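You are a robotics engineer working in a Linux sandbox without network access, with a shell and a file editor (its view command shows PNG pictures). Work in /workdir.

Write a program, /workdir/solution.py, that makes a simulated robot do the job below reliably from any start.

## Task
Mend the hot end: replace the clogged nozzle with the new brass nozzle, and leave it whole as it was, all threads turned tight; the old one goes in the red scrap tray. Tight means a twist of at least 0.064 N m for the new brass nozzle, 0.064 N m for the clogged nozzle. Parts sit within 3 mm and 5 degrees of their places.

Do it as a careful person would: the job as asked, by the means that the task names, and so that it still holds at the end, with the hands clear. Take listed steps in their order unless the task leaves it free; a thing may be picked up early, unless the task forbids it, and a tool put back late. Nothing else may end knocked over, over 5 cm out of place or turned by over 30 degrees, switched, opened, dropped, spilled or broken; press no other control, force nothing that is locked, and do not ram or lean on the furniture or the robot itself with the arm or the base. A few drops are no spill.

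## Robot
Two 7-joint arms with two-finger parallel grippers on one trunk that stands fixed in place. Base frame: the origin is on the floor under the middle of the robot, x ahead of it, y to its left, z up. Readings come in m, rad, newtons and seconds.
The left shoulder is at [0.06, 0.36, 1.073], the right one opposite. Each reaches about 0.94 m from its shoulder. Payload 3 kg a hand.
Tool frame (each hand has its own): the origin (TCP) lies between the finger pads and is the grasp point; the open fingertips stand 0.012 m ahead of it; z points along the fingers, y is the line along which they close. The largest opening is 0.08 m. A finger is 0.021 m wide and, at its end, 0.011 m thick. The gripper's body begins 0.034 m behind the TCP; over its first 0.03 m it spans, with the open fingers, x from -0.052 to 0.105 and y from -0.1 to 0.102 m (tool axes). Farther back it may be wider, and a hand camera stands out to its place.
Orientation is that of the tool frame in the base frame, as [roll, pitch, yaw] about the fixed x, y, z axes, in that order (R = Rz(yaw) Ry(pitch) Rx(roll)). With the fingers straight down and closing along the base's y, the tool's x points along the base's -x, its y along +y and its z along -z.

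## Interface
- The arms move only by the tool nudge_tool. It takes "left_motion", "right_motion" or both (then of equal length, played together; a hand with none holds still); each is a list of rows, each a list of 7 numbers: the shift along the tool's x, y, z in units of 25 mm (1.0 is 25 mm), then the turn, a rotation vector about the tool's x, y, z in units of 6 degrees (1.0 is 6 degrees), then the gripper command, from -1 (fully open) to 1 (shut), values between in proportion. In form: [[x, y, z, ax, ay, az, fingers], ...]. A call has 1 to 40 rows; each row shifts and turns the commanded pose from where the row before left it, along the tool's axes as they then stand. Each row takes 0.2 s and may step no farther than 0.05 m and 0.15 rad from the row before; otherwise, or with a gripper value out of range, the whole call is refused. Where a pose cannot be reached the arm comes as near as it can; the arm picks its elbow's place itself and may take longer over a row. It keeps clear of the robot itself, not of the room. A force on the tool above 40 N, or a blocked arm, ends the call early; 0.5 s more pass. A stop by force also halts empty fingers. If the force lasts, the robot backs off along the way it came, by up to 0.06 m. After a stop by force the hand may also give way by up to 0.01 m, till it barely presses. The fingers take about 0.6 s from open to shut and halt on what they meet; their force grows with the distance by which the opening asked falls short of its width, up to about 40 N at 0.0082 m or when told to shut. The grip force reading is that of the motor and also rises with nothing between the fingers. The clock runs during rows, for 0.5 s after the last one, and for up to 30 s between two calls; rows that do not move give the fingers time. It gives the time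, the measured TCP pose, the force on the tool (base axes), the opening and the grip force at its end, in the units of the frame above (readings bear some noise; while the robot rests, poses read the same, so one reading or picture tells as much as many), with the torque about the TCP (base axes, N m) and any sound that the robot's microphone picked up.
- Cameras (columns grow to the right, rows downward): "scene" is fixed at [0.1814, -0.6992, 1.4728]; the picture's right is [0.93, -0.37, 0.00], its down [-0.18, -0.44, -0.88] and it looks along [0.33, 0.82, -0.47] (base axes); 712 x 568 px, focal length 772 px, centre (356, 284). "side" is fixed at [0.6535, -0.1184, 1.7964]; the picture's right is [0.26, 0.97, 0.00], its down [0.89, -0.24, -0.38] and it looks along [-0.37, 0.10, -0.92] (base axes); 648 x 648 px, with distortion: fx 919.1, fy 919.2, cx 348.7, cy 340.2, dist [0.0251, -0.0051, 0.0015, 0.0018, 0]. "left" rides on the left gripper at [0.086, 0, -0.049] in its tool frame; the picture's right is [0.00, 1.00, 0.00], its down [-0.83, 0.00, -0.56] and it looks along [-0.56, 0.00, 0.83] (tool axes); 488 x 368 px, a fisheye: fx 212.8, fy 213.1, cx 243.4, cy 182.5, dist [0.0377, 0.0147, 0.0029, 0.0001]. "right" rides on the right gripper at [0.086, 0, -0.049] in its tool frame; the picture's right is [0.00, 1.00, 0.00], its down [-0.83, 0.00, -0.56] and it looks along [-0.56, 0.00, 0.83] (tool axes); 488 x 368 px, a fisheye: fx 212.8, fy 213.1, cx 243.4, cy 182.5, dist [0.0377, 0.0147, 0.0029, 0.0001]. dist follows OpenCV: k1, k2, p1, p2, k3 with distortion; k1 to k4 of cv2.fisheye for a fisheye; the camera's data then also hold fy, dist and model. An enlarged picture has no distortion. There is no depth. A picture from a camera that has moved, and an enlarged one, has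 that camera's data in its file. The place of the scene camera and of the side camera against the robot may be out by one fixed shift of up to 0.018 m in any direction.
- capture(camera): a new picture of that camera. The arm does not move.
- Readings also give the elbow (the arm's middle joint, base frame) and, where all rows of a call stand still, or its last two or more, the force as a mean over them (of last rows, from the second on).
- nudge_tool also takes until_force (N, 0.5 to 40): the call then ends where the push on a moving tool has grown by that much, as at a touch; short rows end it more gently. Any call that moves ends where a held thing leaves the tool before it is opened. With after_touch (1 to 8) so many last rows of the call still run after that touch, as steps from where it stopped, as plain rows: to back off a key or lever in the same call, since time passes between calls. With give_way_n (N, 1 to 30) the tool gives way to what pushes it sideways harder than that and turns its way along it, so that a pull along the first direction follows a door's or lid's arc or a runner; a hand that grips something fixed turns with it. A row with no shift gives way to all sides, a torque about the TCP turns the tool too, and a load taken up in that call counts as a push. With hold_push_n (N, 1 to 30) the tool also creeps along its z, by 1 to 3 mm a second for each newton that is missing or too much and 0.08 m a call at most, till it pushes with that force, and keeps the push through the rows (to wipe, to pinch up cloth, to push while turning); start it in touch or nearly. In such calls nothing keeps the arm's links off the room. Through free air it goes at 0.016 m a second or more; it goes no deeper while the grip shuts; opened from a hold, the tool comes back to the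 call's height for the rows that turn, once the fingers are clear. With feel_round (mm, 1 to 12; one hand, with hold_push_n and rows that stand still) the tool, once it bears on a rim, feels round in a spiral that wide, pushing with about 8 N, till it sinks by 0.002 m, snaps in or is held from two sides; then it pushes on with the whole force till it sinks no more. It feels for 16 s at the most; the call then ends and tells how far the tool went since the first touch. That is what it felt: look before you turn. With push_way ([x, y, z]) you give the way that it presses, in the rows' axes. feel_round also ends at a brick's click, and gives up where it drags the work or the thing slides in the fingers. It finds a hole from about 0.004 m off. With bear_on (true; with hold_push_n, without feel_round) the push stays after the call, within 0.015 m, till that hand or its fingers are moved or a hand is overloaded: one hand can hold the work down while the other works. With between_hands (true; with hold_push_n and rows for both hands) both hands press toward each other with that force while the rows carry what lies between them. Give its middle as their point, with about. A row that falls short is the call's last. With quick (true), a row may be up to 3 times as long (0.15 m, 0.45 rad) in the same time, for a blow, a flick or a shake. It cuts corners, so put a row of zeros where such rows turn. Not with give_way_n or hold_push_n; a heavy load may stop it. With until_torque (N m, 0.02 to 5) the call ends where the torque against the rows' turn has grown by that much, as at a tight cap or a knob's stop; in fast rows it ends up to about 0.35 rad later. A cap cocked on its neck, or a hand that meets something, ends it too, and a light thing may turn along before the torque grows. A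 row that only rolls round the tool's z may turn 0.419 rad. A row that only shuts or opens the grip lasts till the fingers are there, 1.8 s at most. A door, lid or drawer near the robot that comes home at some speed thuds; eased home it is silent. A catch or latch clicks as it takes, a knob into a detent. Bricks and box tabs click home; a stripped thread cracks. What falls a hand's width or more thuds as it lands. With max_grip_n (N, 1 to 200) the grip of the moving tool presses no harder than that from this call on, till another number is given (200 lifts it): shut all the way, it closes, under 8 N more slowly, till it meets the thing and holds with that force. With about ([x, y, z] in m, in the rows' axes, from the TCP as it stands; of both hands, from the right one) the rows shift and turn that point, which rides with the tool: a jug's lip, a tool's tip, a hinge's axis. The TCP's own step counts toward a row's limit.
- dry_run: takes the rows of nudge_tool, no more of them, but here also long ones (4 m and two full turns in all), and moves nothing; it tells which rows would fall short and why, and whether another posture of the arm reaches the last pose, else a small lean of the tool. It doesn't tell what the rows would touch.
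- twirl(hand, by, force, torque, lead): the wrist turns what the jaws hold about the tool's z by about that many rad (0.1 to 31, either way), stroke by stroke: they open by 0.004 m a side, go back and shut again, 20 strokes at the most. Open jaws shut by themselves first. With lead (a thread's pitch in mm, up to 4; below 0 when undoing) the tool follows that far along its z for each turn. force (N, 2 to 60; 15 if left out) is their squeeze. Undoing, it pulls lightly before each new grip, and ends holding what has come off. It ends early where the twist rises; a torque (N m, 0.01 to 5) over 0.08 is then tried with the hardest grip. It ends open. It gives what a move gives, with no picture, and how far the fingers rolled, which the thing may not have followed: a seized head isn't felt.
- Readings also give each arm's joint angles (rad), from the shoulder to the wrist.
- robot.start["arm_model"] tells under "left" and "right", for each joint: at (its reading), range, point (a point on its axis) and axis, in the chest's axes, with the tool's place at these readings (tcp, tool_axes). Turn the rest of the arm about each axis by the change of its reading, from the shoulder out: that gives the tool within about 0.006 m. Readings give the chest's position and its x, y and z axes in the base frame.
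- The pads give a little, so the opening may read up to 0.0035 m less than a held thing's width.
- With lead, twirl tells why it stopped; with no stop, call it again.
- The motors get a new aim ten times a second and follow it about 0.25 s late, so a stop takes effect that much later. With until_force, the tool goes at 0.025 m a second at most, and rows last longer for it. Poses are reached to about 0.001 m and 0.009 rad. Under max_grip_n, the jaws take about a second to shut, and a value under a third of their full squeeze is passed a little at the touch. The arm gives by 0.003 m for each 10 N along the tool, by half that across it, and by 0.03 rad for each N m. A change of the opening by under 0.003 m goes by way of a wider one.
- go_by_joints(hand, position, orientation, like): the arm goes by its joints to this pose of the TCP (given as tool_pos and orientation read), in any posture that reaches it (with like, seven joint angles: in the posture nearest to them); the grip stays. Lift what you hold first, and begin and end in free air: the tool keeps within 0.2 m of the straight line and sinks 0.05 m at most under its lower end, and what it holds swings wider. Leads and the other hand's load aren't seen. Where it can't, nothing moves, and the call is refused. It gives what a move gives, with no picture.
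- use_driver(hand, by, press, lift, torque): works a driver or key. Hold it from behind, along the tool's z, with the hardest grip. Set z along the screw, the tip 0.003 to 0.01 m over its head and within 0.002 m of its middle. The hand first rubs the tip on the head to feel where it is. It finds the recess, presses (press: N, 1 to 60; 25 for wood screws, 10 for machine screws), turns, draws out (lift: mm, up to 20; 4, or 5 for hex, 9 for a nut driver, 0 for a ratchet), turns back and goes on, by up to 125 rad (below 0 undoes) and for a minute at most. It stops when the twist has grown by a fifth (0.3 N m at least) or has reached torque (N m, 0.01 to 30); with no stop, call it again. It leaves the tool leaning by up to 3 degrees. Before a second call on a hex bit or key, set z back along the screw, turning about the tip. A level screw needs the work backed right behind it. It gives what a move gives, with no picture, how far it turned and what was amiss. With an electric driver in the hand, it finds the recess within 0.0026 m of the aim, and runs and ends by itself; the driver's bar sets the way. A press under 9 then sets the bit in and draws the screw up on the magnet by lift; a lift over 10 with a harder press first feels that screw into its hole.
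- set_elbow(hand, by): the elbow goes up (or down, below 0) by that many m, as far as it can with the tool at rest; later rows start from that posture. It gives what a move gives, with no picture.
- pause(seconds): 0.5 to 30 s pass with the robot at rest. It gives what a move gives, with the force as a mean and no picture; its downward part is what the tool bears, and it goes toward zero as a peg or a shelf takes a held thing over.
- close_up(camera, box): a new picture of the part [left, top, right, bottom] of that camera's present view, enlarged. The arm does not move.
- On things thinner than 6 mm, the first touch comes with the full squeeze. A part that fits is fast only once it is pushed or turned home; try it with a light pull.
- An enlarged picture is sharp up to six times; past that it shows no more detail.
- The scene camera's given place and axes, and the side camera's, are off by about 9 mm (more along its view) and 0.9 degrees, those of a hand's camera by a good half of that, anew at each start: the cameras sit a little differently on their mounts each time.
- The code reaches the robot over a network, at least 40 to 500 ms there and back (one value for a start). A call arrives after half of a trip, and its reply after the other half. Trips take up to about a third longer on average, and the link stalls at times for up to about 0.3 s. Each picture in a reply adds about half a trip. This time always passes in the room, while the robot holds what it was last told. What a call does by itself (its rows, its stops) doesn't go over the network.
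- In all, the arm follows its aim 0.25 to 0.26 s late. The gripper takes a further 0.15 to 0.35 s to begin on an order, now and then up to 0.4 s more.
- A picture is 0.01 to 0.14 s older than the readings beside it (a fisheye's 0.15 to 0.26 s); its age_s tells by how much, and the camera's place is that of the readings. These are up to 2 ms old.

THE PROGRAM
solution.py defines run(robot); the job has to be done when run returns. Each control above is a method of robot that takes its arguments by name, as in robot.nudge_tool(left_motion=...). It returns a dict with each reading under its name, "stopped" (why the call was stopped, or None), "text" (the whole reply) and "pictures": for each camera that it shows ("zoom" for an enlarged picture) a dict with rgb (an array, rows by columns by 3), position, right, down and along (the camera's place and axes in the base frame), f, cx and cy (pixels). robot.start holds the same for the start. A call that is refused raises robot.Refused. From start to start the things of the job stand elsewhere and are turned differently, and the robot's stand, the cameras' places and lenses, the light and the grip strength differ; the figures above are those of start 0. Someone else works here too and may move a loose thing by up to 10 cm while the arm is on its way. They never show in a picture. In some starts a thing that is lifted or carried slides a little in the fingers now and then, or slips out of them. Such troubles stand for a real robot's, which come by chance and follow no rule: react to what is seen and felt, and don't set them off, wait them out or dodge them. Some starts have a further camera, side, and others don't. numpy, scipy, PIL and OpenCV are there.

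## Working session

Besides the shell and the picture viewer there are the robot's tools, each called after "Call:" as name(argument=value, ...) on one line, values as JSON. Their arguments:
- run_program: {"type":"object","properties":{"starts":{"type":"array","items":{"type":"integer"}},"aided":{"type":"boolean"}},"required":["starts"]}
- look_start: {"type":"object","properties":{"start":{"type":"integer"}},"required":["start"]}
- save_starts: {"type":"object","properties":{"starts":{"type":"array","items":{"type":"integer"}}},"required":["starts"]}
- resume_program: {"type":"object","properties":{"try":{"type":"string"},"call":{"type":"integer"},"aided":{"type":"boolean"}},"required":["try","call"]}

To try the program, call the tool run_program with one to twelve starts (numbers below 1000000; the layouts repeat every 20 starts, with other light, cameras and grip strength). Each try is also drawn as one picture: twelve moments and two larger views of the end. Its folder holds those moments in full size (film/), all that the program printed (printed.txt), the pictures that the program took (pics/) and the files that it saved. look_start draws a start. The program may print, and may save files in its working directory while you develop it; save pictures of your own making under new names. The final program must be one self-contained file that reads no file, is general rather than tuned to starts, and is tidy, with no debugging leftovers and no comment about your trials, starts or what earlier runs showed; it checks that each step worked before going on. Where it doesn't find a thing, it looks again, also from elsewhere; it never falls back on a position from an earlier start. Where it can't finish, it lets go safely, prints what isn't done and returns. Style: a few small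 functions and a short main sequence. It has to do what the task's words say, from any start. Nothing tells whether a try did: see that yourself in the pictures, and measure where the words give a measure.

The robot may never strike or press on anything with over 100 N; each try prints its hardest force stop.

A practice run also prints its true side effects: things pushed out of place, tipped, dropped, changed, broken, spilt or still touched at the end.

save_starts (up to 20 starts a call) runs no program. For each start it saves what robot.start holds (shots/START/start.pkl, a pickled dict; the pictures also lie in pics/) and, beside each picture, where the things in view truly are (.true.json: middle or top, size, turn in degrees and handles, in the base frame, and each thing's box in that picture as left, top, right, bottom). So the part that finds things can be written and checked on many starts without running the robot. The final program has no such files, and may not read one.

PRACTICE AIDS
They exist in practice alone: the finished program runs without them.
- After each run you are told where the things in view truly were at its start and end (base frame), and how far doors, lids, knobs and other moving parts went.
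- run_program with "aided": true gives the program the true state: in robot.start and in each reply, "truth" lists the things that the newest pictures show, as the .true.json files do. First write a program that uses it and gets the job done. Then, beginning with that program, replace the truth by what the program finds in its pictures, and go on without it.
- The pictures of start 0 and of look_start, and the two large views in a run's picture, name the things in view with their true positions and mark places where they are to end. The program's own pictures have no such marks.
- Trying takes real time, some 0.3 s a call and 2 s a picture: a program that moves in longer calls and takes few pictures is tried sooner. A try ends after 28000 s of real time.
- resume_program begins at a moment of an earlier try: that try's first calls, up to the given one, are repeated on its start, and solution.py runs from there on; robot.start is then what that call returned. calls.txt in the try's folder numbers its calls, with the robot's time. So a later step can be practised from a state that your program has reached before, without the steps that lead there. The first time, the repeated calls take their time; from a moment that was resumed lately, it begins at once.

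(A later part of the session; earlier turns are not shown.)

```bash
cd /workdir; sed -n 520,965p solution.py
```

```text
            needed = lean_to_mount(held)
            p, dislike = pose.p + axis * (tip_reach(needed) - 0.0055), 1.5 * abs(needed)
        else:
            p = pose.p + UP * (tip_reach(lean) - 0.0055)
            dislike = 10 * laying(held)[0] + (10 if square(part, held) else 14)
        p[2] = max(p[2], points[:, 2].min() + tip_reach(lean) + 0.002)
        yield Option(Pose(p, R), round(width + MARGIN, 3), dislike + 4 * lean ** 2 + 200 * width)


class Bench:
    """What is known of the work place, and the ways of finding and moving things in it."""

    def __init__(self, robot):
        self.arm, self.idle_arm = Arm(robot, "left"), Arm(robot, "right")
        self.attempt, self.tries = 0, 0  # at the present step, and at mounting the part as it is held
        self.seat = Pose(self.arm.shoulder * [0, 0, 1] + [0.42, 0, -0.1])  # the seated sock, once it is found
        self.last_seen = {SOCK.name: self.seat}
        self.wood, self.wides = None, []  # the bench's tint and the latest wide views of it
        self.blocked = []  # tool poses at which a grasp or a set-down failed

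    @property
    def table(self):
        return self.seat.p[2] + BENCH_TOP

    def change_arms(self):
        self.arm.park()
        self.arm, self.idle_arm, self.wood = self.idle_arm, self.arm, None

    def travel(self, goal):
        """Go to goal by way of a height at which hand and load clear the hot end."""
        arm, start = self.arm, self.arm.pose
        points = np.vstack([hand_points(0.04)] + ([points_of(arm.held, arm.hold)] if arm.held else []))
        height = self.seat.p[2] + CLEAR - min((points @ R[2]).min() for R in (start.R, goal.R))
        if start.p[2] < height - 0.003:
            arm.move(Pose(at_height(start.p, height), start.R), 0.5)
        above = Pose(at_height(goal.p, max(height, goal.p[2])), goal.R)
        arm.move(above)
        if not arm.near(above):
            arm.change_posture(above.raised(0.1))
            arm.move(above)
        if goal.p[2] < height:
            arm.move(goal)

    def overlook(self, point, yaw=0.0):
        height = self.table + (0.13 if self.arm.held else 0.25)
        self.travel(Pose(at_height(self.arm.within_reach(point), height), fingers_down(yaw)))
        self.wides = [self.arm.look()]
        self.wood = self.wood or wood_tint(self.wides[0].picture)
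        return self.wides[0]

    def zoom(self, part, point):
        return self.arm.look_at(point, 1.3 * radius_of(part) + 0.008)

    def sight(self, part, point):
        return Sighting(self.zoom(part, point), part, point, self.wood)

    def share(self, view, points, colour):
        """The share of these points at which the view shows the colour."""
        return view.sample(colour_mask(view.picture, colour, self.wood), points).mean()

    def candidates(self, part, view):
        """Places near the hot end where a wide view shows a patch of the part's colour and size."""
        gap, thread, least = (9, 1, 0.01) if part is NEW else (3, 3, 0.15)  # highlights break up brass
        for patch in patches(view.picture, part.colour, self.wood, gap, thread):
            point = view.point(patch.mean(axis=0), self.seat.p[2] + 0.005)
            if part is TRAY or apart(point, self.seat.p) > 0.02:
                point = view.point(patch.mean(axis=0), self.table + 0.012)
            size = cv2.contourArea(patch) * (view.pixel_size(point) / radius_of(part)) ** 2
            if least < size < 4.5 and apart(point, self.seat.p) < 0.4:
                yield point

    def note(self, part, pose):
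        """Remember the pose; of its like ones, that which is nearest to how the part last stood."""
        self.last_seen[part.name] = spun_like(part, pose, self.last_seen.get(part.name, pose).R)
        return self.last_seen[part.name]

    def spot(self, part, rise=0.004):
        """Search for the part, beginning where it last was, and return its rough pose."""
        near = self.last_seen.get(part.name, self.arm.pose).p
        for i, (dx, dy, yaw) in enumerate(STATIONS):
            view = self.overlook((self.seat.p if i else near) + [dx, dy, 0], yaw)
            for point in sorted(self.candidates(part, view), key=lambda p: apart(p, near))[:5]:
                with contextlib.suppress(Setback):
                    pose, match = fit_resting([self.sight(part, point)], point, rise)
                    if match > part.sure:
                        return self.note(part, pose)
        raise Setback(f"the {part.name} is nowhere to be seen")

    def calibrate(self):
        """Find out how the working arm's camera is mounted by looking at the sock; return the sock's pose."""
        arm, sightings = self.arm, []
        arm.mount = np.zeros(6)
        rough = self.spot(SOCK, rise=0.02)
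        middle, pose = at_height(rough.p, max(rough.p[2], self.seat.p[2])), Pose(rough.p, turn("z", yaw_of(rough.R)))
        for yaw, lean, roll, place in CALIBRATION_VIEWS:
            R = fingers_down(arm.easy_yaw(middle) + yaw, lean, roll)
            arm.move(Pose(middle - R @ place, R))
            sightings.append(self.sight(SOCK, pose.p))
            pose, arm.mount = fit_mount(sightings, pose, arm.mount)
        for sighting in sightings:
            sighting.view = View(sighting.view.picture, arm.mount)
        if np.median([sighting.match(pose) for sighting in sightings]) < 0.6:
            raise Setback("the views of the sock disagree")
        arm.calibrated = True
        return self.note(SOCK, pose)

    def locate(self, part):
        """The part's pose, from two close views on the side away from the hot end."""
        if not self.arm.calibrated:
            self.calibrate()
        point, sightings = self.spot(part).p, []
        if self.arm.strain(point) > max(0.21, self.idle_arm.strain(point)):
            self.change_arms()
            raise Setback(f"the {part.name} is for the other arm to reach")
        easy = self.arm.easy_yaw(point)
        yaw = easy + np.clip(wrap(bearing(self.seat.p - point) - easy + np.sin(2 * self.attempt)), -1.9, 1.9)
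        for view_yaw in sorted((yaw - 0.7, yaw + 0.7), key=lambda y: abs(y - self.arm.yaw())):
            self.travel(Pose(at_height(point, self.seat.p[2] + CLEAR + 0.013), fingers_down(view_yaw)))
            sightings.append(self.sight(part, point))
            self.wides.append(self.arm.look())
        pose, match = fit_resting(sightings, point, 0.01)
        if part is SOCK:
            pose, match = fit_pose(sightings, orient_sock(pose, sightings[0].view), [0.003] * 3 + [0.01, 0.01, 0.1])
        if match < 0.6 * part.sure:
            raise Setback(f"two views of the {part.name} disagree")
        return self.note(part, pose)

    def free_spot(self, distance=0.115):
        """A bare place on the bench, about so far from the hot end and well in from the edge."""
        view, step = self.wides[0], 0.005
        points = self.seat.p + grid([-0.3, -0.3, BENCH_TOP], [0.3, 0.3, BENCH_TOP], step)
        bare = view.sample(colour_mask(view.picture, "wood", self.wood), points) > 0.5
        chart = bare.astype(np.uint8).reshape(int(np.sqrt(len(points))), -1)
        room = step * cv2.distanceTransform(chart, cv2.DIST_L2, 5).ravel()
        inward = -outside(points[:, :2], points[room > 0.01, :2])
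        merit = (np.minimum(room, 0.05) + 0.2 * np.minimum(inward, 0.16)
                 - 0.3 * np.abs(apart(points, self.seat.p) - distance)
                 - np.maximum(np.abs(apart(points, self.arm.shoulder) - MIDDLE_OF_REACH) - 0.14, 0))
        return points[merit.argmax()]

    def choose(self, part, options):
        """Of these options, the one in reach that is liked best and leaves the hand the most room."""
        arm, yaw = self.arm, self.arm.yaw()
        free = [(v, colour_mask(v.picture, "wood", self.wood) | colour_mask(v.picture, part.colour, self.wood))
                for v in self.wides]

        def cost(tool, opening, dislike):
            post = BLOCK_AND_SINK
            if apart(tool.p, self.seat.p) > 0.025:
                post = np.vstack([post, points_of(NEW, Pose(NOZZLE_LOOSE * UP))])
            gap, points = hand_gap(tool, opening, self.seat @ post), tool @ hand_points(opening + 0.004)
            if gap < 0.001 or points[:, 2].min() < self.table:
                return np.inf
            low = np.vstack([points[points[:, 2] < self.table + 0.033], tool.p])
            doubtful = np.sum(1 - np.max([view.sample(mask, low) for view, mask in free], axis=0))
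            easy = arm.easy_yaw(tool.p)
            swing = wrap(yaw_of(tool.R), easy)
            failed = sum(8 * (abs(tool.R[:, 1] @ b.R[:, 1]) > 0.85) + 4 * (np.abs(tool.R - b.R).max() < 0.3)
                         for b in self.blocked if apart(tool.p, b.p) < 0.02)
            return (dislike + 0.2 * np.sqrt(doubtful) + 0.01 / gap + failed
                    + 0.1 * abs(swing - yaw) + 0.05 * (swing - easy) ** 2)

        for value, option in sorted(((cost(*o), o) for o in options), key=lambda pair: pair[0])[:40]:
            if value < np.inf and arm.reaches(option.tool):
                return option
        raise Setback(f"the hand finds no room around the {part.name}")

    @contextlib.contextmanager
    def trying(self, tool):
        """Unless what follows goes well, shun this tool pose from now on."""
        self.blocked.append(tool)
        yield
        self.blocked.pop()

    def confirm(self, part, pose):
        """Make sure, as far as can be seen from here, that nobody has moved the part."""
        view = self.zoom(part, pose.p)
        core = pose @ (0.6 * np.vstack(part.pieces))
        moved = self.share(view, core, part.colour) + self.share(view, core, TRAY.colour) < 0.25
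        with contextlib.suppress(Setback):
            sighting = Sighting(view, part, pose.p, self.wood)
            seen, match = fit_pose([sighting], pose, [0.003, 0.003, 0, 0, 0, 0], view.pose.R)
            moved |= match > part.sure and np.linalg.norm(seen.p - pose.p) > 0.003
        if moved:
            raise Setback(f"the {part.name} has moved")

    def descend(self, part, tool, opening):
        """Bring the fingers down round the part, narrower if they meet something; return where they can stay."""
        arm = self.arm
        for leeway in (0.002, part.leeway):
            if not arm.touch(tool):
                return tool
            short = arm.pose.p[2] - tool.p[2]
            if short < leeway:
                return tool.raised(short + 0.0015)
            arm.settle(tool.raised(short + 0.006))
            arm.fingers(opening - 0.6 * MARGIN)
        raise Setback(f"something is in the way of the {part.name}")

    def grab(self, part, pose):
        arm = self.arm
        tool, opening, _ = self.choose(part, grasps(part, pose))
        with self.trying(tool):
            arm.fingers(opening)
            self.travel(tool.raised(0.03))
            self.confirm(part, pose)
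            arm.settle(self.descend(part, tool, opening))
            self.confirm(part, pose)
            arm.fingers(0, force=30)
            if not part.width - 0.004 < arm.width < opening - MARGIN + 0.002:
                arm.fingers(opening)
                raise Setback(f"the fingers missed the {part.name}")
        self.take(part, pose)

    def take(self, part, pose):
        """Note how the part sits in the shut fingers, which centre it and square it to their pads."""
        seen = self.arm.pose.inverse() @ pose
        R = fingers_down(0, lean_to_mount(seen.R)).T if square(part, seen.R) else seen.R
        self.arm.held, self.arm.hold = part, spun_like(part, Pose(seen.p * [1, 0, 1], R), seen.R)
        self.last_seen.pop(part.name, None)
        self.tries = 0

    def measure_hold(self):
        """See how far the held part has slid: downward, or sideways if the camera is above it."""
        arm, tool = self.arm, self.arm.pose
        pose, slack = tool @ arm.hold, [0.003, 0, 0] if tool.R[2, 0] > 0.5 else [0, 0, 0.003]
        pose = fit_pose([self.sight(arm.held, pose.p)], pose, slack + [0, 0, 0], turn("z", yaw_of(tool.R)))[0]
        arm.hold = tool.inverse() @ pose

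    def lower(self, place, lean=0.0, sideways=False):
        """Lower the held part onto place till it is felt to rest there.

        With sideways, the hand's side faces the hot end, so that it has room turned round, too.
        """
        arm, part = self.arm, self.arm.held

        def over_place(R):
            load = points_of(part, Pose(np.zeros(3), R) @ arm.hold)
            lowest = min(load[:, 2].min(), (hand_points(0.04) @ R[2]).min() - 0.001)
            dislike = 5 * sideways * abs(np.cos(yaw_of(R) - bearing(place - self.seat.p)))
            return Option(Pose(place - at_height(R @ arm.hold.p, lowest), R), round(arm.width + MARGIN, 3), dislike)

        tool = self.choose(part, [over_place(fingers_down(yaw, lean)) for yaw in YAWS]).tool
        with self.trying(tool):
            self.travel(tool.raised(0.026))
            if not arm.touch(tool.raised(-0.008)) or arm.pose.p[2] > tool.p[2] + 0.01:
                raise Setback(f"the {part.name} finds no rest there")

    def let_go(self):
        arm = self.arm
        self.last_seen[arm.held.name] = arm.pose @ arm.hold
        arm.fingers(arm.width + MARGIN)

    def mount(self, height, push):
        """Feel the held part onto the hot end till its middle is at this height, and let go.

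        One that is held badly, or has twice failed to go on, is laid down to be taken anew.
        """
        arm, part = self.arm, self.arm.held
        self.tries += 1
        if self.tries > 2 or not mountable(part, arm.hold.R):
            self.lower(self.free_spot(0.145), laying(arm.hold.R)[1], sideways=True)
            self.let_go()
            raise Setback(f"the {part.name} has to be taken anew")
        options = [Option(home @ arm.hold.inverse(), part.width + MARGIN, 3 if k and part is SOCK else 0)
                   for k, home in enumerate(spun(part, self.seat.raised(height)))]
        home = self.choose(part, options).tool @ arm.hold
        start = self.seat.p[2] + BLOCK_TOP + 0.003 - points_of(part, home)[:, 2].min()
        self.travel((home @ arm.hold.inverse()).raised(0.036))
        self.measure_hold()
        tool = (home @ Pose([0.001 * np.sin(2 * self.attempt), 0, 0]) @ arm.hold.inverse()).raised(start)
        if not arm.touch(tool):
            arm.settle(tool)
        felt = arm.play(arm.rest(5), hold_push_n=push, feel_round=2 + self.attempt % 3,
                        push_way=(-arm.pose.R[2]).tolist())
        if (arm.pose @ arm.hold.p)[2] > home.p[2] + (0.007 if "sank" in felt else 0.002):
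            raise Setback(f"the {part.name} does not go into its place")
        self.let_go()

    def on_hot_end(self, pose):
        return apart(pose.p, self.seat.p) < 0.003 and pose.R[2, 2] > 0.98 and pose.p[2] > self.seat.p[2] - 0.005


# ---------------------------------------------------------------- the steps

def find_hot_end(bench):
    """Find the sock and the new nozzle, and take the arm that has both in easier reach."""
    bench.idle_arm.park()
    bench.seat = bench.spot(SOCK, rise=0.05)
    places = np.array([bench.seat.p, bench.spot(NEW).p, bench.spot(TRAY).p])
    if bench.idle_arm.strain(places) < bench.arm.strain(places):
        bench.change_arms()


def measure_hot_end(bench):
    bench.seat = bench.calibrate()


def take_sock_off(bench):
    bench.overlook(bench.seat.p)
    if not bench.arm.held:
        pose = bench.locate(SOCK) if bench.attempt else bench.seat
        if apart(pose.p, bench.seat.p) > 0.025:
            return
        bench.grab(SOCK, pose)
    bench.lower(bench.free_spot())
    bench.let_go()


def hover(bench):
    """Open the fingers above the hot end; return the pose in which they would turn a tight nozzle."""
    tool = Pose(bench.seat.p + (NOZZLE_TIGHT + 0.0105) * UP, fingers_down(bench.arm.easy_yaw(bench.seat.p)))
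    bench.arm.fingers(0.03)
    bench.travel(tool.raised(0.028))
    return tool


def unscrew(bench, part):
    """Turn a nozzle out of the block and keep it in the fingers, unless it drops."""
    arm, tool = bench.arm, hover(bench)
    if arm.touch(tool):
        raise Setback(f"something is in the way of the {part.name}")
    for _ in range(6):
        arm.settle(Pose(at_height(tool.p, max(arm.pose.p[2], tool.p[2])), arm.pose.R))
        stopped = arm.twirl(-31)
        if arm.width < EMPTY:
            return
        if "come off" in stopped:
            bench.take(part, Pose(at_height(tool.p, arm.pose.p[2] - 0.01)))
            return
    raise Setback(f"the {part.name} does not come off its thread")


def unscrew_old_nozzle(bench):
    bench.spot(TRAY)  # it is seen best while the fingers are empty
    unscrew(bench, OLD)


def in_tray(point, tray):
    return bool(np.all(np.abs(tray.inverse() @ point)[:2] < [0.043, 0.033]))


def scrap_old_nozzle(bench):
    tray = bench.spot(TRAY) if bench.attempt else bench.last_seen[TRAY.name]
    if not bench.arm.held:
        if in_tray(bench.spot(OLD).p, tray):
            return
        bench.grab(OLD, bench.locate(OLD))
    floor = at_height(tray.p, bench.table + 0.004)
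    bench.lower(floor)
    if bench.share(bench.arm.look(), floor + rings((0.02, 0)), "wood") > 0.3:
        raise Setback("the tray is not under the clogged nozzle")
    bench.let_go()
    if not in_tray(bench.last_seen[OLD.name].p, bench.spot(TRAY)):
        raise Setback("the tray has moved")


def nozzle_height(bench):
    """How far the new nozzle stands above the height at which it is tight."""
    tight = bench.seat.raised(NOZZLE_TIGHT)
    seen, match = fit_pose([bench.sight(NEW, tight.p)], tight.raised(0.002), [0.0003, 0.0003, 0.004, 0, 0, 0])
    if match < 0.2:
        raise Setback("the new nozzle is not in the block")
    return seen.p[2] - tight.p[2]


def tighten(bench):
    """Turn the new nozzle in till the twist rises, and see that it is home by then."""
    tool = hover(bench)
    height = nozzle_height(bench)
    for torque in TIGHTENING_NM:
        bench.arm.settle(tool.raised(max(height, 0)))
        tight = "torque asked for" in bench.arm.twirl(31, torque=torque)
        hover(bench)
        height = nozzle_height(bench)
        if tight and height < HOME_WITHIN:
            return
        if tight:
            unscrew(bench, NEW)
            raise Setback("the new nozzle jammed before it was home")
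    raise Setback("the new nozzle does not come tight")


def screw_in_new_nozzle(bench):
    arm = bench.arm
    if not arm.held:
        pose = bench.locate(NEW)
        if not bench.on_hot_end(pose):
            bench.grab(NEW, pose)
    if arm.held:
        bench.mount(NOZZLE_LOOSE, push=5)
    tighten(bench)


def put_sock_back(bench):
    arm = bench.arm
    if not arm.held:
        pose = bench.locate(SOCK)
        if bench.on_hot_end(pose) and pose.p[2] < bench.seat.p[2] + HOME_WITHIN:
            return
        bench.grab(SOCK, pose)
    bench.mount(0.0, push=8)
    bench.travel(Pose(bench.seat.p + 0.045 * UP, fingers_down(arm.easy_yaw(bench.seat.p))))
    pose, match = fit_pose([bench.sight(SOCK, bench.seat.p)], bench.seat, [0.0003, 0.0003, 0.003, 0, 0, 0.05])
    if match < SOCK.sure or pose.p[2] > bench.seat.p[2] + HOME_WITHIN:
        raise Setback("the sock is not home")


def put_down(bench):
    if bench.arm.held:
        bench.overlook(bench.seat.p)
        bench.lower(bench.free_spot())
        bench.let_go()


def withdraw(bench):
    bench.arm.park()


def persist(bench, step):
    """Try a step again after each setback, within reason; tell whether it was done."""
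    for attempt in range(15):
        bench.attempt = attempt
        try:
            step(bench)
            return True
        except (Setback, bench.arm.robot.Refused, ValueError, cv2.error) as setback:
            print(f"Setback: {setback}")
    return False


def run(robot):
    bench = Bench(robot)
    undone = [find_hot_end, measure_hot_end, take_sock_off, unscrew_old_nozzle, scrap_old_nozzle,
              screw_in_new_nozzle, put_sock_back]
    for step in list(undone):
        if persist(bench, step):
            undone.remove(step)
        elif not persist(bench, put_down) or step is not scrap_old_nozzle:
            break
    persist(bench, withdraw)
    print("Not done: " + ", ".join(step.__name__.replace("_", " ") for step in undone) if undone
          else "The hot end is mended.")
```

```bash
cd /workdir; sed -n 70,96p runs/042_start92/printed.txt | cut -c1-420; cat dev/askew.py
```

```text
 88  250.8 nudge [0.2185 0.0176 1.0123] yaw -45 lean -0 w 0.0267  
 89  252.1 nudge [0.2185 0.0169 0.9473] yaw -45 lean -0 w 0.0267  
      [90] fit new brass nozzle q 0.84 [0.2198 0.0178 0.9121] tilt 0 head 0 yaw -0.0 err [ 0.8  0.8 -0.9] (true tilt 0 yaw -179.0)
 91  254.0 nudge [0.2202 0.0184 0.9186] yaw -45 lean 0 w 0.0267 {'until_force': 3} 
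 92  255.2 nudge [0.2192 0.0181 0.9186] yaw -45 lean -0 w 0.0267  
      [93] fit new brass nozzle q 0.59 [0.22   0.0176 0.9123] tilt 0 head 0 yaw -0.0 err [ 1.   0.6 -0.7] (true tilt 0 yaw -179.0)
 94  258.1 nudge [0.219  0.0179 0.9184] yaw -45 lean -0 w 0.0128 {'max_grip_n': 30} 
 96  260.4 nudge [0.218  0.0179 1.0188] yaw -45 lean -0 w 0.0128  hold [-0.1 -0.   6.6] true [0.1 0.1 4.8] tilt 0 
 97  263.2 nudge [ 0.2838 -0.0386  1.0215] yaw -0 lean -15 w 0.0128  hold [-0.1 -0.   6.6] true [-0.9 -0.4  4.9] tilt 15 
      [98] fit new brass nozzle q 0.20 [ 0.2857 -0.0386  1.015 ] tilt 0 head -173 yaw 45.0 err [-0.3  0.4 -2. ] (true tilt 15 yaw -133.0)
 99  265.0 nudge [ 0.2828 -0.04    0.9944] yaw -0 lean -15 w 0.0128 {'until_force': 3} hold [-0.1 -0.   6.7] true [-1.   0.   4.8] tilt 15 
100  266.1 nudge [ 0.2842 -0.0406  0.9933] yaw -0 lean -15 w 0.0128  hold [-0.1 -0.   6.7] true [-0.6  0.6  4.6] tilt 15 
101  267.3 nudge [ 0.283  -0.0398  0.9933] yaw -0 lean -15 w 0.0128  hold [-0.1 -0.   6.7] true [-0.8 -0.2  4.7] tilt 15 
102  273.2 nudge [ 0.2801 -0.04    0.9845] yaw -0 lean -15 w 0.0127 {'hold_push_n': 5, 'feel_round': 2} hold [-0.1 -0.   6.7] true [-3.6  0.   5.6] tilt 0 the right tool went since the first touch: [-0.0027, -0.0006, -0.0026] | stopped in row 5 (right hand): the force on the tool passed its limit at 40 N (the readings are from after the stop)
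103  274.6 nudge [ 0.28   -0.0401  0.9856] yaw -0 lean -15 w 0.0248 {'max_grip_n': 200} 
104  276.1 nudge [ 0.28   -0.0401  0.9856] yaw -0 lean -15 w 0.0294 {'max_grip_n': 200} 
105  277.5 nudge [ 0.2801 -0.0412  1.0131] yaw -0 lean -15 w 0.0294  
106  281.5 nudge [ 0.2839 -0.0396  1.0141] yaw 92 lean 0 w 0.0294  
107  282.6 nudge [ 0.2856 -0.0388  1.0124] yaw 93 lean 0 w 0.0294  
      [108] fit new brass nozzle q 0.63 [ 0.285  -0.0395  0.9787] tilt 0 head 0 yaw -0.0 err [ 0.   0.5 -1.3] (true tilt 0 yaw -78.0)
109  283.9 nudge [ 0.2845 -0.0395  0.9893] yaw 92 lean -0 w 0.0294  
110  347.6 twirl [ 0.2851 -0.0401  0.987 ] yaw -48 lean -0 w 0.0217 {'by': 31, 'force': 25, 'lead': 1.0, 'torque': 0.13} fingers rolled: 18.151 | strokes: 7
111  349.1 nudge [ 0.2851 -0.0401  0.987 ] yaw -48 lean -0 w 0.0294 {'max_grip_n': 200} 
112  350.4 nudge [ 0.2859 -0.0401  1.0113] yaw -48 lean -0 w 0.0294  
113  355.2 nudge [ 0.2853 -0.0402  1.0137] yaw 92 lean 0 w 0.0294  
      [114] fit new brass nozzle q 0.65 [ 0.2851 -0.0395  0.9756] tilt 0 head 0 yaw -0.0 err [ 0.1  0.5 -1.4] (true tilt 0 yaw -37.0)
115  356.5 nudge [ 0.2855 -0.039   0.9868] yaw 93 lean -0 w 0.0294  

# ======== development: the first hold of each part for mounting is believed 15 degrees off what it is
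_take, SEEN = Bench.take, set()
def _askew(self, part, pose):
    _take(self, part, pose)
    if part is not OLD and apart(pose.p, self.seat.p) > 0.02 and part.name not in SEEN:
        SEEN.add(part.name); self.arm.hold = Pose(self.arm.hold.p, turn('y', 0.26) @ self.arm.hold.R)
Bench.take = _askew
```

```bash
cd /workdir; awk 'length>120{print FILENAME": "FNR": "length}' solution.py; grep -n -i "truth\|debug\|start 0\|open(" solution.py; python3 -m pyflakes solution.py 2>&1 | head; md5sum solution.py; cp solution.py cand_043.py
```

```text
python3.13: No module named pyflakes
b2576c6e15561f3736599529a79813cb  solution.py
```

Call:
run_program(starts=[146,147,148,149,150,151,152,153,154,155,156,157])

```text
start 146: the program ran to its end; ended at 477 s after 153 calls; force stops 0; side effects: none; picture: runs/043_start146/film.png
truly, at the start (base frame, m): new brass nozzle middle [0.378, 0.103, 0.913], turned -99.0 degrees; silicone sock middle [0.435, -0.04, 0.972], turned -90.0 degrees; clogged nozzle middle [0.435, -0.04, 0.976], turned -90.0 degrees; scrap top [0.435, -0.19, 0.904], turned -90.0 degrees; sanding block middle [0.635, 0.165, 0.914], turned -18.0 degrees; sponge middle [0.66, 0.275, 0.916]; red scrap tray middle [0.435, -0.19, 0.911], turned -90.0 degrees; printed test pin middle [0.77, 0.135, 0.925], turned -90.0 degrees; filament end middle [0.6, 0.335, 0.901], turned -90.0 degrees; printed box cover middle [0.64, 0.04, 0.907], turned -99.0 degrees; printed fit gauge middle [0.8, 0.2, 0.914], turned -70.0 degrees; peeled brim middle [0.735, 0.026, 0.9], turned 40.0 degrees; nozzle holder middle [0.425, 0.095, 0.907], turned -90.0 degrees; bed glue tin middle [0.82, 0.31, 0.91], turned -114.0 degrees; spare build plate middle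 [0.69, 0.44, 0.902], turned -83.0 degrees; felt dauber middle [0.835, 0.4, 0.935], turned -90.0 degrees
truly, at the end (base frame, m): new brass nozzle middle [0.435, -0.04, 0.976], turned -109.0 degrees; silicone sock middle [0.435, -0.04, 0.972], turned -89.0 degrees; clogged nozzle middle [0.438, -0.189, 0.917], turned -66.0 degrees; scrap top [0.435, -0.19, 0.904], turned -90.0 degrees
The hot end is mended.

start 147: the program ran to its end; ended at 529 s after 165 calls; force stops 0; side effects: none; picture: runs/043_start147/film.png
truly, at the start (base frame, m): new brass nozzle middle [0.252, 0.036, 0.913], turned -136.0 degrees; silicone sock middle [0.335, 0.06, 0.972], turned -90.0 degrees; clogged nozzle middle [0.335, 0.06, 0.976], turned -90.0 degrees; scrap top [0.335, -0.09, 0.904], turned -90.0 degrees; sample tray middle [0.76, -0.04, 0.914], turned -90.0 degrees; sponge middle [0.56, 0.375, 0.916]; sanding block middle [0.535, 0.265, 0.914], turned -18.0 degrees; red scrap tray middle [0.335, -0.09, 0.911], turned -90.0 degrees; printed test pin middle [0.67, 0.235, 0.925], turned -90.0 degrees; filament end middle [0.5, 0.435, 0.901], turned -90.0 degrees; printed fit gauge middle [0.7, 0.3, 0.914], turned -70.0 degrees; bed glue tin middle [0.72, 0.41, 0.91], turned -114.0 degrees; printed box cover middle [0.54, 0.14, 0.907], turned -99.0 degrees; peeled brim middle [0.635, 0.126, 0.9], turned 40.0 degrees; sample gear middle [0.86, -0.09, 0.91], turned -90.0 degrees; felt dauber middle [0.735, 0.5, 0.935], turned -90.0 degrees
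truly, at the end (base frame, m): new brass nozzle middle [0.335, 0.06, 0.976], turned -59.0 degrees; silicone sock middle [0.335, 0.06, 0.972], turned -90.0 degrees; clogged nozzle middle [0.336, -0.089, 0.917], turned -67.0 degrees; scrap top [0.335, -0.09, 0.904], turned -90.0 degrees; spare build plate middle [0.59, 0.54, 0.902], turned -83.0 degrees; sponge middle [0.56, 0.375, 0.916]
The hot end is mended.

start 148: the program ran to its end; ended at 539 s after 174 calls; force stops 0; side effects: none; picture: runs/043_start148/film.png
truly, at the start (base frame, m): new brass nozzle middle [0.389, -0.178, 0.913], turned -59.0 degrees; silicone sock middle [0.385, -0.04, 0.972], turned -90.0 degrees; clogged nozzle middle [0.385, -0.04, 0.976], turned -90.0 degrees; scrap top [0.468, -0.054, 0.904], turned -178.0 degrees; printed box cover middle [0.59, 0.04, 0.907], turned -99.0 degrees; sanding block middle [0.585, 0.165, 0.914], turned -18.0 degrees; printed test pin middle [0.72, 0.135, 0.925], turned -90.0 degrees; peeled brim middle [0.685, 0.026, 0.9], turned 40.0 degrees; red scrap tray middle [0.468, -0.054, 0.911], turned -178.0 degrees; nozzle holder middle [0.375, 0.095, 0.907], turned -90.0 degrees; sponge middle [0.61, 0.275, 0.916]; printed fit gauge middle [0.75, 0.2, 0.914], turned -70.0 degrees; filament end middle [0.549, 0.335, 0.901], turned -90.0 degrees; sample tray middle [0.81, -0.14, 0.914], turned -90.0 degrees; soaking tub middle [0.86, 0.08, 0.938], turned -90.0 degrees; bed glue tin middle [0.77, 0.31, 0.91], turned -114.0 degrees
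truly, at the end (base frame, m): new brass nozzle middle [0.385, -0.04, 0.976], turned -100.0 degrees; silicone sock middle [0.385, -0.04, 0.972], turned -90.0 degrees; clogged nozzle middle [0.471, -0.054, 0.917], turned -147.0 degrees; scrap top [0.468, -0.054, 0.904], turned -178.0 degrees
Setback: the new brass nozzle has moved
The hot end is mended.

start 149: the program ran to its end; ended at 580 s after 184 calls; force stops 0; side effects: none; picture: runs/043_start149/film.png
truly, at the start (base frame, m): new brass nozzle middle [0.288, 0.027, 0.913], turned 73.0 degrees; silicone sock middle [0.385, -0.04, 0.972], turned -90.0 degrees; clogged nozzle middle [0.385, -0.04, 0.976], turned -90.0 degrees; scrap top [0.48, -0.052, 0.904], turned -69.0 degrees; sanding block middle [0.585, 0.165, 0.914], turned -18.0 degrees; printed box cover middle [0.59, 0.04, 0.907], turned -99.0 degrees; printed test pin middle [0.72, 0.135, 0.925], turned -90.0 degrees; sponge middle [0.61, 0.275, 0.916]; peeled brim middle [0.685, 0.026, 0.9], turned 40.0 degrees; printed fit gauge middle [0.75, 0.2, 0.914], turned -70.0 degrees; nozzle holder middle [0.375, 0.095, 0.907], turned -90.0 degrees; filament end middle [0.55, 0.335, 0.901], turned -90.0 degrees; red scrap tray middle [0.48, -0.052, 0.911], turned -69.0 degrees; bed glue tin middle [0.77, 0.31, 0.91], turned -114.0 degrees; soaking tub middle [0.86, 0.08, 0.938], turned -90.0 degrees; glue tin lid middle [0.84, 0.25, 0.904], turned -90.0 degrees
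truly, at the end (base frame, m): new brass nozzle middle [0.385, -0.04, 0.976], turned 86.0 degrees; silicone sock middle [0.385, -0.04, 0.972], turned -90.0 degrees; clogged nozzle middle [0.481, -0.049, 0.917], turned 98.0 degrees; scrap top [0.48, -0.052, 0.904], turned -69.0 degrees
Setback: the new brass nozzle slipped out of the fingers
The hot end is mended.

start 150: the program ran to its end; ended at 623 s after 164 calls; force stops 0; side effects: none; picture: runs/043_start150/film.png
truly, at the start (base frame, m): new brass nozzle middle [0.239, 0.089, 0.913], turned 162.0 degrees; silicone sock middle [0.335, 0.06, 0.972], turned -90.0 degrees; clogged nozzle middle [0.335, 0.06, 0.976], turned -90.0 degrees; scrap top [0.41, 0.143, 0.904], turned 105.0 degrees; sanding block middle [0.535, 0.265, 0.914], turned -18.0 degrees; sponge middle [0.56, 0.375, 0.916]; filament end middle [0.5, 0.435, 0.901], turned -90.0 degrees; printed test pin middle [0.67, 0.235, 0.925], turned -90.0 degrees; printed box cover middle [0.54, 0.14, 0.907], turned -99.0 degrees; red scrap tray middle [0.41, 0.143, 0.911], turned 105.0 degrees; nozzle holder middle [0.325, 0.195, 0.907], turned -90.0 degrees; printed fit gauge middle [0.7, 0.3, 0.914], turned -70.0 degrees; peeled brim middle [0.635, 0.126, 0.9], turned 40.0 degrees; bed glue tin middle [0.72, 0.41, 0.91], turned -114.0 degrees; spare build plate middle [0.59, 0.54, 0.902], turned -83.0 degrees; sample tray middle [0.76, -0.04, 0.914], turned -90.0 degrees
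truly, at the end (base frame, m): new brass nozzle middle [0.335, 0.06, 0.976], turned 177.0 degrees; silicone sock middle [0.335, 0.06, 0.972], turned -90.0 degrees; clogged nozzle middle [0.411, 0.143, 0.917], turned -75.0 degrees; scrap top [0.41, 0.143, 0.904], turned 105.0 degrees; spare build plate middle [0.59, 0.54, 0.902], turned -83.0 degrees; sponge middle [0.56, 0.375, 0.916]
The hot end is mended.

start 151: the program ran to its end; ended at 477 s after 152 calls; force stops 0; side effects: none; picture: runs/043_start151/film.png
truly, at the start (base frame, m): new brass nozzle middle [0.285, 0.078, 0.913], turned -78.0 degrees; silicone sock middle [0.335, 0.01, 0.972], turned -90.0 degrees; clogged nozzle middle [0.335, 0.01, 0.976], turned -90.0 degrees; scrap top [0.353, -0.087, 0.904], turned -85.0 degrees; sanding block middle [0.535, 0.215, 0.914], turned -18.0 degrees; printed test pin middle [0.67, 0.185, 0.925], turned -90.0 degrees; sponge middle [0.56, 0.325, 0.916]; printed box cover middle [0.54, 0.09, 0.907], turned -99.0 degrees; printed fit gauge middle [0.7, 0.25, 0.914], turned -70.0 degrees; peeled brim middle [0.635, 0.076, 0.9], turned 40.0 degrees; sample tray middle [0.76, -0.09, 0.914], turned -90.0 degrees; filament end middle [0.5, 0.385, 0.901], turned -90.0 degrees; bed glue tin middle [0.72, 0.36, 0.91], turned -114.0 degrees; sample gear middle [0.86, -0.14, 0.91], turned -90.0 degrees; soaking tub middle [0.81, 0.13, 0.938], turned -90.0 degrees; nozzle holder middle [0.325, 0.145, 0.907], turned -90.0 degrees
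truly, at the end (base frame, m): new brass nozzle middle [0.335, 0.01, 0.976], turned -2.0 degrees; silicone sock middle [0.335, 0.01, 0.972], turned -90.0 degrees; clogged nozzle middle [0.355, -0.087, 0.917], turned -68.0 degrees; scrap top [0.353, -0.086, 0.904], turned -85.0 degrees; spare build plate middle [0.59, 0.49, 0.902], turned -83.0 degrees
The hot end is mended.

start 152: the program ran to its end; ended at 524 s after 169 calls; force stops 0; side effects: none; picture: runs/043_start152/film.png
truly, at the start (base frame, m): new brass nozzle middle [0.219, 0.017, 0.913], turned -179.0 degrees; silicone sock middle [0.285, -0.04, 0.972], turned -90.0 degrees; clogged nozzle middle [0.285, -0.04, 0.976], turned -90.0 degrees; scrap top [0.368, -0.026, 0.904], turned 74.0 degrees; sanding block middle [0.485, 0.165, 0.914], turned -18.0 degrees; printed test pin middle [0.62, 0.135, 0.925], turned -90.0 degrees; printed box cover middle [0.49, 0.04, 0.907], turned -99.0 degrees; sponge middle [0.51, 0.275, 0.916]; printed fit gauge middle [0.65, 0.2, 0.914], turned -70.0 degrees; peeled brim middle [0.585, 0.026, 0.9], turned 40.0 degrees; filament end middle [0.45, 0.335, 0.901], turned -90.0 degrees; red scrap tray middle [0.368, -0.026, 0.911], turned 74.0 degrees; bed glue tin middle [0.67, 0.31, 0.91], turned -114.0 degrees; soaking tub middle [0.76, 0.08, 0.938], turned -90.0 degrees; nozzle holder middle [0.275, 0.095, 0.907], turned -90.0 degrees; glue tin lid middle [0.74, 0.25, 0.904], turned -90.0 degrees
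truly, at the end (base frame, m): new brass nozzle middle [0.285, -0.04, 0.976], turned -133.0 degrees; silicone sock middle [0.285, -0.04, 0.972], turned -91.0 degrees; clogged nozzle middle [0.37, -0.026, 0.917], turned -103.0 degrees; scrap top [0.368, -0.025, 0.904], turned 74.0 degrees; spare build plate middle [0.54, 0.44, 0.902], turned -83.0 degrees
The hot end is mended.

start 153: the program ran to its end; ended at 478 s after 150 calls; force stops 0; side effects: none; picture: runs/043_start153/film.png
truly, at the start (base frame, m): new brass nozzle middle [0.425, -0.107, 0.913], turned -151.0 degrees; silicone sock middle [0.335, -0.09, 0.972], turned -90.0 degrees; clogged nozzle middle [0.335, -0.09, 0.976], turned -90.0 degrees; scrap top [0.412, 0.012, 0.904], turned 100.0 degrees; sanding block middle [0.535, 0.115, 0.914], turned -18.0 degrees; printed test pin middle [0.67, 0.085, 0.925], turned -90.0 degrees; printed box cover middle [0.54, -0.01, 0.907], turned -99.0 degrees; sponge middle [0.56, 0.225, 0.916]; red scrap tray middle [0.412, 0.012, 0.911], turned 100.0 degrees; peeled brim middle [0.635, -0.024, 0.9], turned 40.0 degrees; printed fit gauge middle [0.7, 0.15, 0.914], turned -70.0 degrees; nozzle holder middle [0.325, 0.045, 0.907], turned -90.0 degrees; filament end middle [0.5, 0.285, 0.901], turned -90.0 degrees; bed glue tin middle [0.72, 0.26, 0.91], turned -114.0 degrees; soaking tub middle [0.81, 0.03, 0.938], turned -90.0 degrees; glue tin lid middle [0.79, 0.2, 0.904], turned -90.0 degrees
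truly, at the end (base frame, m): new brass nozzle middle [0.335, -0.09, 0.976], turned -130.0 degrees; silicone sock middle [0.335, -0.09, 0.972], turned -90.0 degrees; clogged nozzle middle [0.414, 0.012, 0.917], turned -121.0 degrees; scrap top [0.412, 0.012, 0.904], turned 100.0 degrees
The hot end is mended.

start 154: the program ran to its end; ended at 545 s after 196 calls; force stops 0; side effects: none; picture: runs/043_start154/film.png
truly, at the start (base frame, m): new brass nozzle middle [0.477, 0.008, 0.913], turned 126.0 degrees; silicone sock middle [0.335, 0.01, 0.972], turned -90.0 degrees; clogged nozzle middle [0.335, 0.01, 0.976], turned -90.0 degrees; scrap top [0.407, -0.039, 0.904], turned -95.0 degrees; sanding block middle [0.535, 0.215, 0.914], turned -18.0 degrees; sponge middle [0.56, 0.325, 0.916]; printed test pin middle [0.67, 0.185, 0.925], turned -90.0 degrees; printed fit gauge middle [0.7, 0.25, 0.914], turned -70.0 degrees; printed box cover middle [0.54, 0.09, 0.907], turned -99.0 degrees; filament end middle [0.5, 0.385, 0.901], turned -90.0 degrees; peeled brim middle [0.635, 0.076, 0.9], turned 40.0 degrees; bed glue tin middle [0.72, 0.36, 0.91], turned -114.0 degrees; red scrap tray middle [0.407, -0.039, 0.911], turned -95.0 degrees; nozzle holder middle [0.325, 0.145, 0.907], turned -90.0 degrees; glue tin lid middle [0.79, 0.3, 0.904], turned -90.0 degrees; soaking tub middle [0.81, 0.13, 0.938], turned -90.0 degrees
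truly, at the end (base frame, m): new brass nozzle middle [0.335, 0.01, 0.976], turned 52.0 degrees; silicone sock middle [0.335, 0.01, 0.972], turned -180.0 degrees; clogged nozzle middle [0.407, -0.04, 0.917], turned -67.0 degrees; scrap top [0.407, -0.039, 0.904], turned -95.0 degrees; spare build plate middle [0.59, 0.49, 0.902], turned -83.0 degrees
Setback: the silicone sock has moved
Setback: the silicone sock slipped out of the fingers
Setback: the silicone sock does not go into its place
The hot end is mended.

start 155: the program ran to its end; ended at 719 s after 188 calls; force stops 0; side effects: none; picture: runs/043_start155/film.png
truly, at the start (base frame, m): new brass nozzle middle [0.342, 0.28, 0.913], turned 140.0 degrees; silicone sock middle [0.385, 0.06, 0.972], turned -90.0 degrees; clogged nozzle middle [0.385, 0.06, 0.976], turned -90.0 degrees; scrap top [0.473, 0.084, 0.904], turned -4.0 degrees; filament end middle [0.55, 0.435, 0.901], turned -90.0 degrees; sample tray middle [0.81, -0.04, 0.914], turned -90.0 degrees; sponge middle [0.61, 0.375, 0.916]; printed box cover middle [0.59, 0.14, 0.907], turned -99.0 degrees; peeled brim middle [0.685, 0.126, 0.9], turned 40.0 degrees; red scrap tray middle [0.473, 0.084, 0.911], turned -4.0 degrees; sanding block middle [0.585, 0.265, 0.914], turned -18.0 degrees; spare build plate middle [0.64, 0.54, 0.902], turned -83.0 degrees; sample gear middle [0.91, -0.09, 0.91], turned -90.0 degrees; nozzle holder middle [0.375, 0.195, 0.907], turned -90.0 degrees; printed test pin middle [0.72, 0.235, 0.925], turned -90.0 degrees; soaking tub middle [0.86, 0.18, 0.938], turned -90.0 degrees
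truly, at the end (base frame, m): new brass nozzle middle [0.385, 0.06, 0.976], turned 146.0 degrees; silicone sock middle [0.385, 0.06, 0.972], turned -90.0 degrees; clogged nozzle middle [0.473, 0.083, 0.917], turned -166.0 degrees; scrap top [0.474, 0.084, 0.904], turned -4.0 degrees; filament end middle [0.55, 0.435, 0.901], turned -90.0 degrees; spare build plate middle [0.64, 0.54, 0.902], turned -83.0 degrees
Setback: the new brass nozzle has moved
The hot end is mended.

start 156: the program ran to its end; ended at 525 s after 155 calls; force stops 0; side effects: none; picture: runs/043_start156/film.png
truly, at the start (base frame, m): new brass nozzle middle [0.534, 0.048, 0.913], turned -37.0 degrees; silicone sock middle [0.485, -0.04, 0.972], turned -90.0 degrees; clogged nozzle middle [0.485, -0.04, 0.976], turned -90.0 degrees; scrap top [0.554, -0.1, 0.904], turned -108.0 degrees; sponge middle [0.71, 0.275, 0.916]; sanding block middle [0.685, 0.165, 0.914], turned -18.0 degrees; filament end middle [0.65, 0.335, 0.901], turned -90.0 degrees; printed test pin middle [0.82, 0.135, 0.925], turned -90.0 degrees; printed fit gauge middle [0.85, 0.2, 0.914], turned -70.0 degrees; printed box cover middle [0.69, 0.04, 0.907], turned -99.0 degrees; spare build plate middle [0.74, 0.44, 0.902], turned -83.0 degrees; bed glue tin middle [0.87, 0.31, 0.91], turned -114.0 degrees; red scrap tray middle [0.554, -0.1, 0.911], turned -108.0 degrees; nozzle holder middle [0.475, 0.095, 0.907], turned -90.0 degrees; felt dauber middle [0.885, 0.4, 0.935], turned -90.0 degrees; peeled brim middle [0.785, 0.026, 0.9], turned 40.0 degrees
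truly, at the end (base frame, m): new brass nozzle middle [0.485, -0.04, 0.976], turned -170.0 degrees; silicone sock middle [0.485, -0.04, 0.972], turned -91.0 degrees; clogged nozzle middle [0.553, -0.1, 0.917], turned -37.0 degrees; scrap top [0.554, -0.1, 0.904], turned -108.0 degrees
The hot end is mended.

start 157: the program ran to its end; ended at 513 s after 151 calls; force stops 0; side effects: none; picture: runs/043_start157/film.png
truly, at the start (base frame, m): new brass nozzle middle [0.263, 0.043, 0.913], turned 71.0 degrees; silicone sock middle [0.335, 0.01, 0.972], turned -90.0 degrees; clogged nozzle middle [0.335, 0.01, 0.976], turned -90.0 degrees; scrap top [0.317, -0.081, 0.904], turned 171.0 degrees; sanding block middle [0.535, 0.215, 0.914], turned -18.0 degrees; sponge middle [0.56, 0.325, 0.916]; printed test pin middle [0.67, 0.185, 0.925], turned -90.0 degrees; filament end middle [0.5, 0.385, 0.901], turned -90.0 degrees; printed fit gauge middle [0.7, 0.25, 0.914], turned -70.0 degrees; printed box cover middle [0.54, 0.09, 0.907], turned -99.0 degrees; bed glue tin middle [0.72, 0.36, 0.91], turned -114.0 degrees; red scrap tray middle [0.317, -0.081, 0.911], turned 171.0 degrees; peeled brim middle [0.635, 0.076, 0.9], turned 40.0 degrees; sample tray middle [0.76, -0.09, 0.914], turned -90.0 degrees; nozzle holder middle [0.325, 0.145, 0.907], turned -90.0 degrees; spare build plate middle [0.59, 0.49, 0.902], turned -83.0 degrees
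truly, at the end (base frame, m): new brass nozzle middle [0.335, 0.01, 0.976], turned 14.0 degrees; silicone sock middle [0.335, 0.01, 0.972], turned -90.0 degrees; clogged nozzle middle [0.318, -0.081, 0.917], turned 61.0 degrees; scrap top [0.317, -0.081, 0.904], turned 171.0 degrees; spare build plate middle [0.59, 0.49, 0.902], turned -83.0 degrees
The hot end is mended.
```

View /workdir/runs/043_start154/film.png

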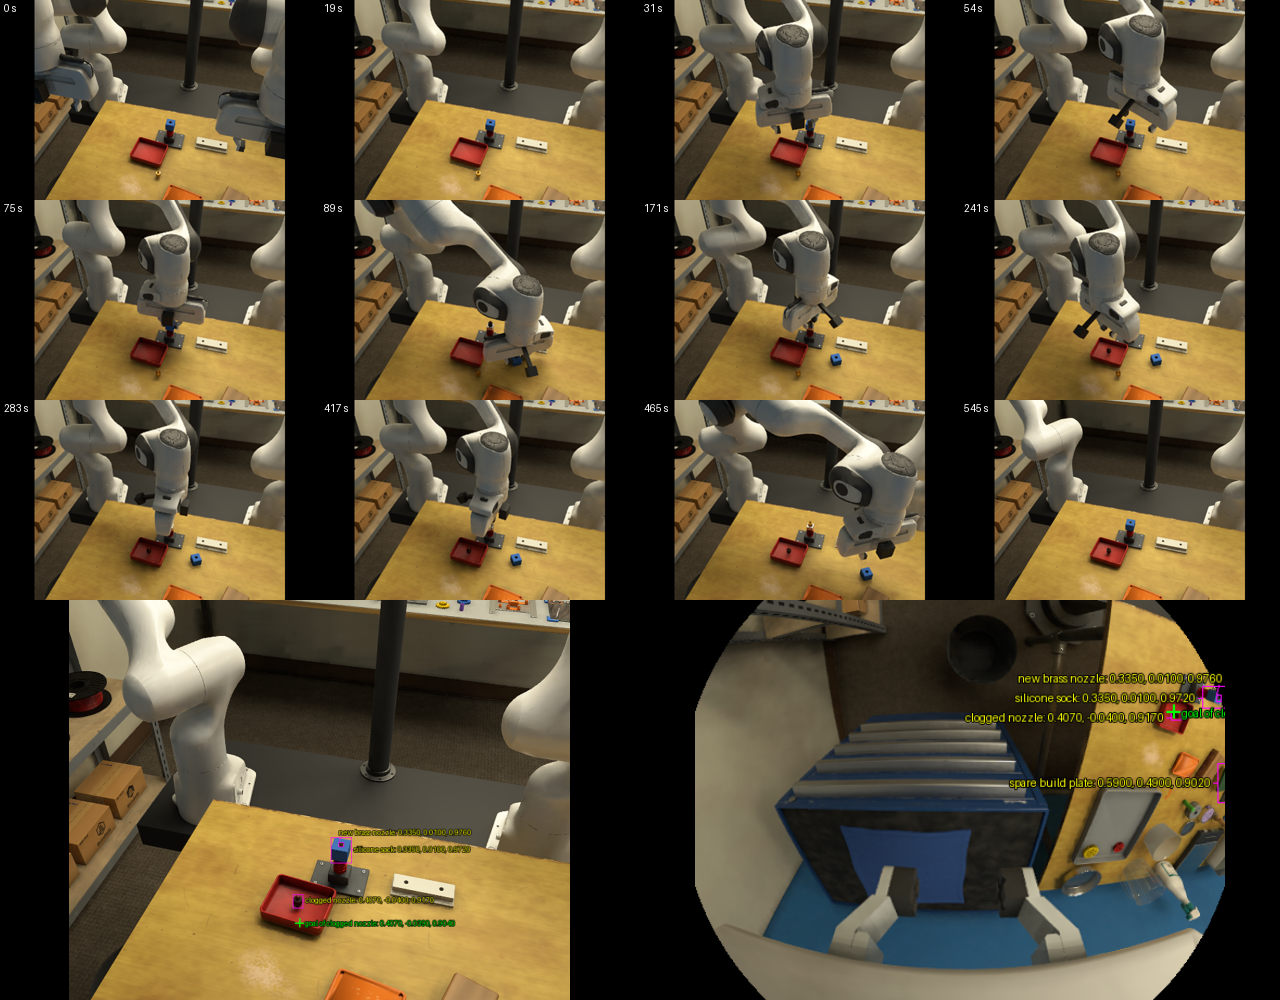

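```bash
cd /workdir; ls runs/043_start154 runs/043_start154/film; sed -n 95,200p runs/043_start154/calls.txt | cut -c1-200; ls runs/043_start154/pics | tail -50
```

```text
runs/043_start154:
calls.txt
film
film.png
pics
printed.txt
solution.py

runs/043_start154/film:
00_0s.png
01_19s.png
02_31s.png
03_54s.png
04_75s.png
05_89s.png
06_171s.png
07_241s.png
08_283s.png
09_417s.png
10_465s.png
11_545s.png
95 282.6 s nudge_tool
96 283.9 s nudge_tool
97 285.2 s nudge_tool
98 286.5 s nudge_tool
99 292.2 s nudge_tool
100 293.9 s nudge_tool
101 295.4 s nudge_tool
102 296.8 s nudge_tool
103 298.1 s nudge_tool
104 298.3 s close_up
105 299.7 s nudge_tool
106 301.0 s nudge_tool
107 302.3 s nudge_tool
108 303.6 s nudge_tool
109 368.8 s twirl
110 370.3 s nudge_tool
111 371.8 s nudge_tool
112 377.9 s nudge_tool
113 378.0 s close_up
114 379.4 s nudge_tool
115 380.7 s nudge_tool
116 417.3 s twirl
117 418.9 s nudge_tool
118 420.5 s nudge_tool
119 422.0 s nudge_tool
120 422.1 s close_up
121 426.0 s nudge_tool
122 426.1 s capture
123 426.4 s close_up
124 432.1 s nudge_tool
125 432.3 s close_up
126 432.5 s capture
127 436.0 s nudge_tool
128 436.2 s close_up
129 436.4 s capture
130 437.2 s dry_run
131 438.9 s nudge_tool
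132 441.0 s nudge_tool
133 442.5 s nudge_tool
134 442.7 s close_up
135 444.7 s nudge_tool
136 451.6 s nudge_tool
137 451.8 s capture
138 452.0 s close_up
139 454.3 s nudge_tool
140 454.4 s close_up
141 454.7 s capture
142 458.1 s nudge_tool
143 458.3 s close_up
144 458.7 s capture
145 460.1 s dry_run
146 461.4 s nudge_tool
147 464.8 s nudge_tool
148 466.3 s nudge_tool
149 466.5 s close_up
150 468.5 s nudge_tool
151 469.8 s nudge_tool
152 469.9 s close_up
153 472.5 s nudge_tool
154 472.8 s dry_run
155 475.1 s nudge_tool
156 478.1 s nudge_tool
157 481.9 s nudge_tool
158 482.1 s capture
159 482.4 s close_up
160 488.0 s nudge_tool
161 488.2 s close_up
162 488.5 s capture
163 491.8 s nudge_tool
164 492.0 s close_up
165 492.3 s capture
166 493.2 s dry_run
167 495.1 s nudge_tool
168 498.3 s nudge_tool
169 499.8 s nudge_tool
170 500.0 s close_up
171 502.0 s nudge_tool
172 503.2 s nudge_tool
173 504.6 s nudge_tool
174 504.8 s close_up
175 507.3 s nudge_tool
176 507.6 s dry_run
177 509.9 s nudge_tool
178 512.0 s nudge_tool
179 513.3 s nudge_tool
180 513.5 s close_up
181 515.2 s nudge_tool
182 516.5 s nudge_tool
183 521.5 s nudge_tool
184 521.9 s dry_run
185 523.4 s nudge_tool
186 524.7 s nudge_tool
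187 526.0 s nudge_tool
188 526.1 s close_up
189 527.8 s nudge_tool
190 530.5 s nudge_tool
191 532.1 s nudge_tool
192 533.6 s nudge_tool
193 537.3 s nudge_tool
194 537.5 s close_up
195 540.5 s nudge_tool
196 545.0 s nudge_tool
147_zoom.json
147_zoom.png
149_zoom.json
149_zoom.png
150_right.json
150_right.png
152_zoom.json
152_zoom.png
153_right.json
153_right.png
159_zoom.json
159_zoom.png
162_right.json
162_right.png
163_zoom.json
163_zoom.png
165_zoom.json
165_zoom.png
166_right.json
166_right.png
168_zoom.json
168_zoom.png
169_right.json
169_right.png
175_zoom.json
175_zoom.png
178_zoom.json
178_zoom.png
184_right.json
184_right.png
185_zoom.json
185_zoom.png
187_zoom.json
187_zoom.png
188_right.json
188_right.png
191_zoom.json
191_zoom.png
192_right.json
192_right.png
197_zoom.json
197_zoom.png
201_zoom.json
201_zoom.png
207_zoom.json
207_zoom.png
216_zoom.json
216_zoom.png
222_zoom.json
222_zoom.png
```

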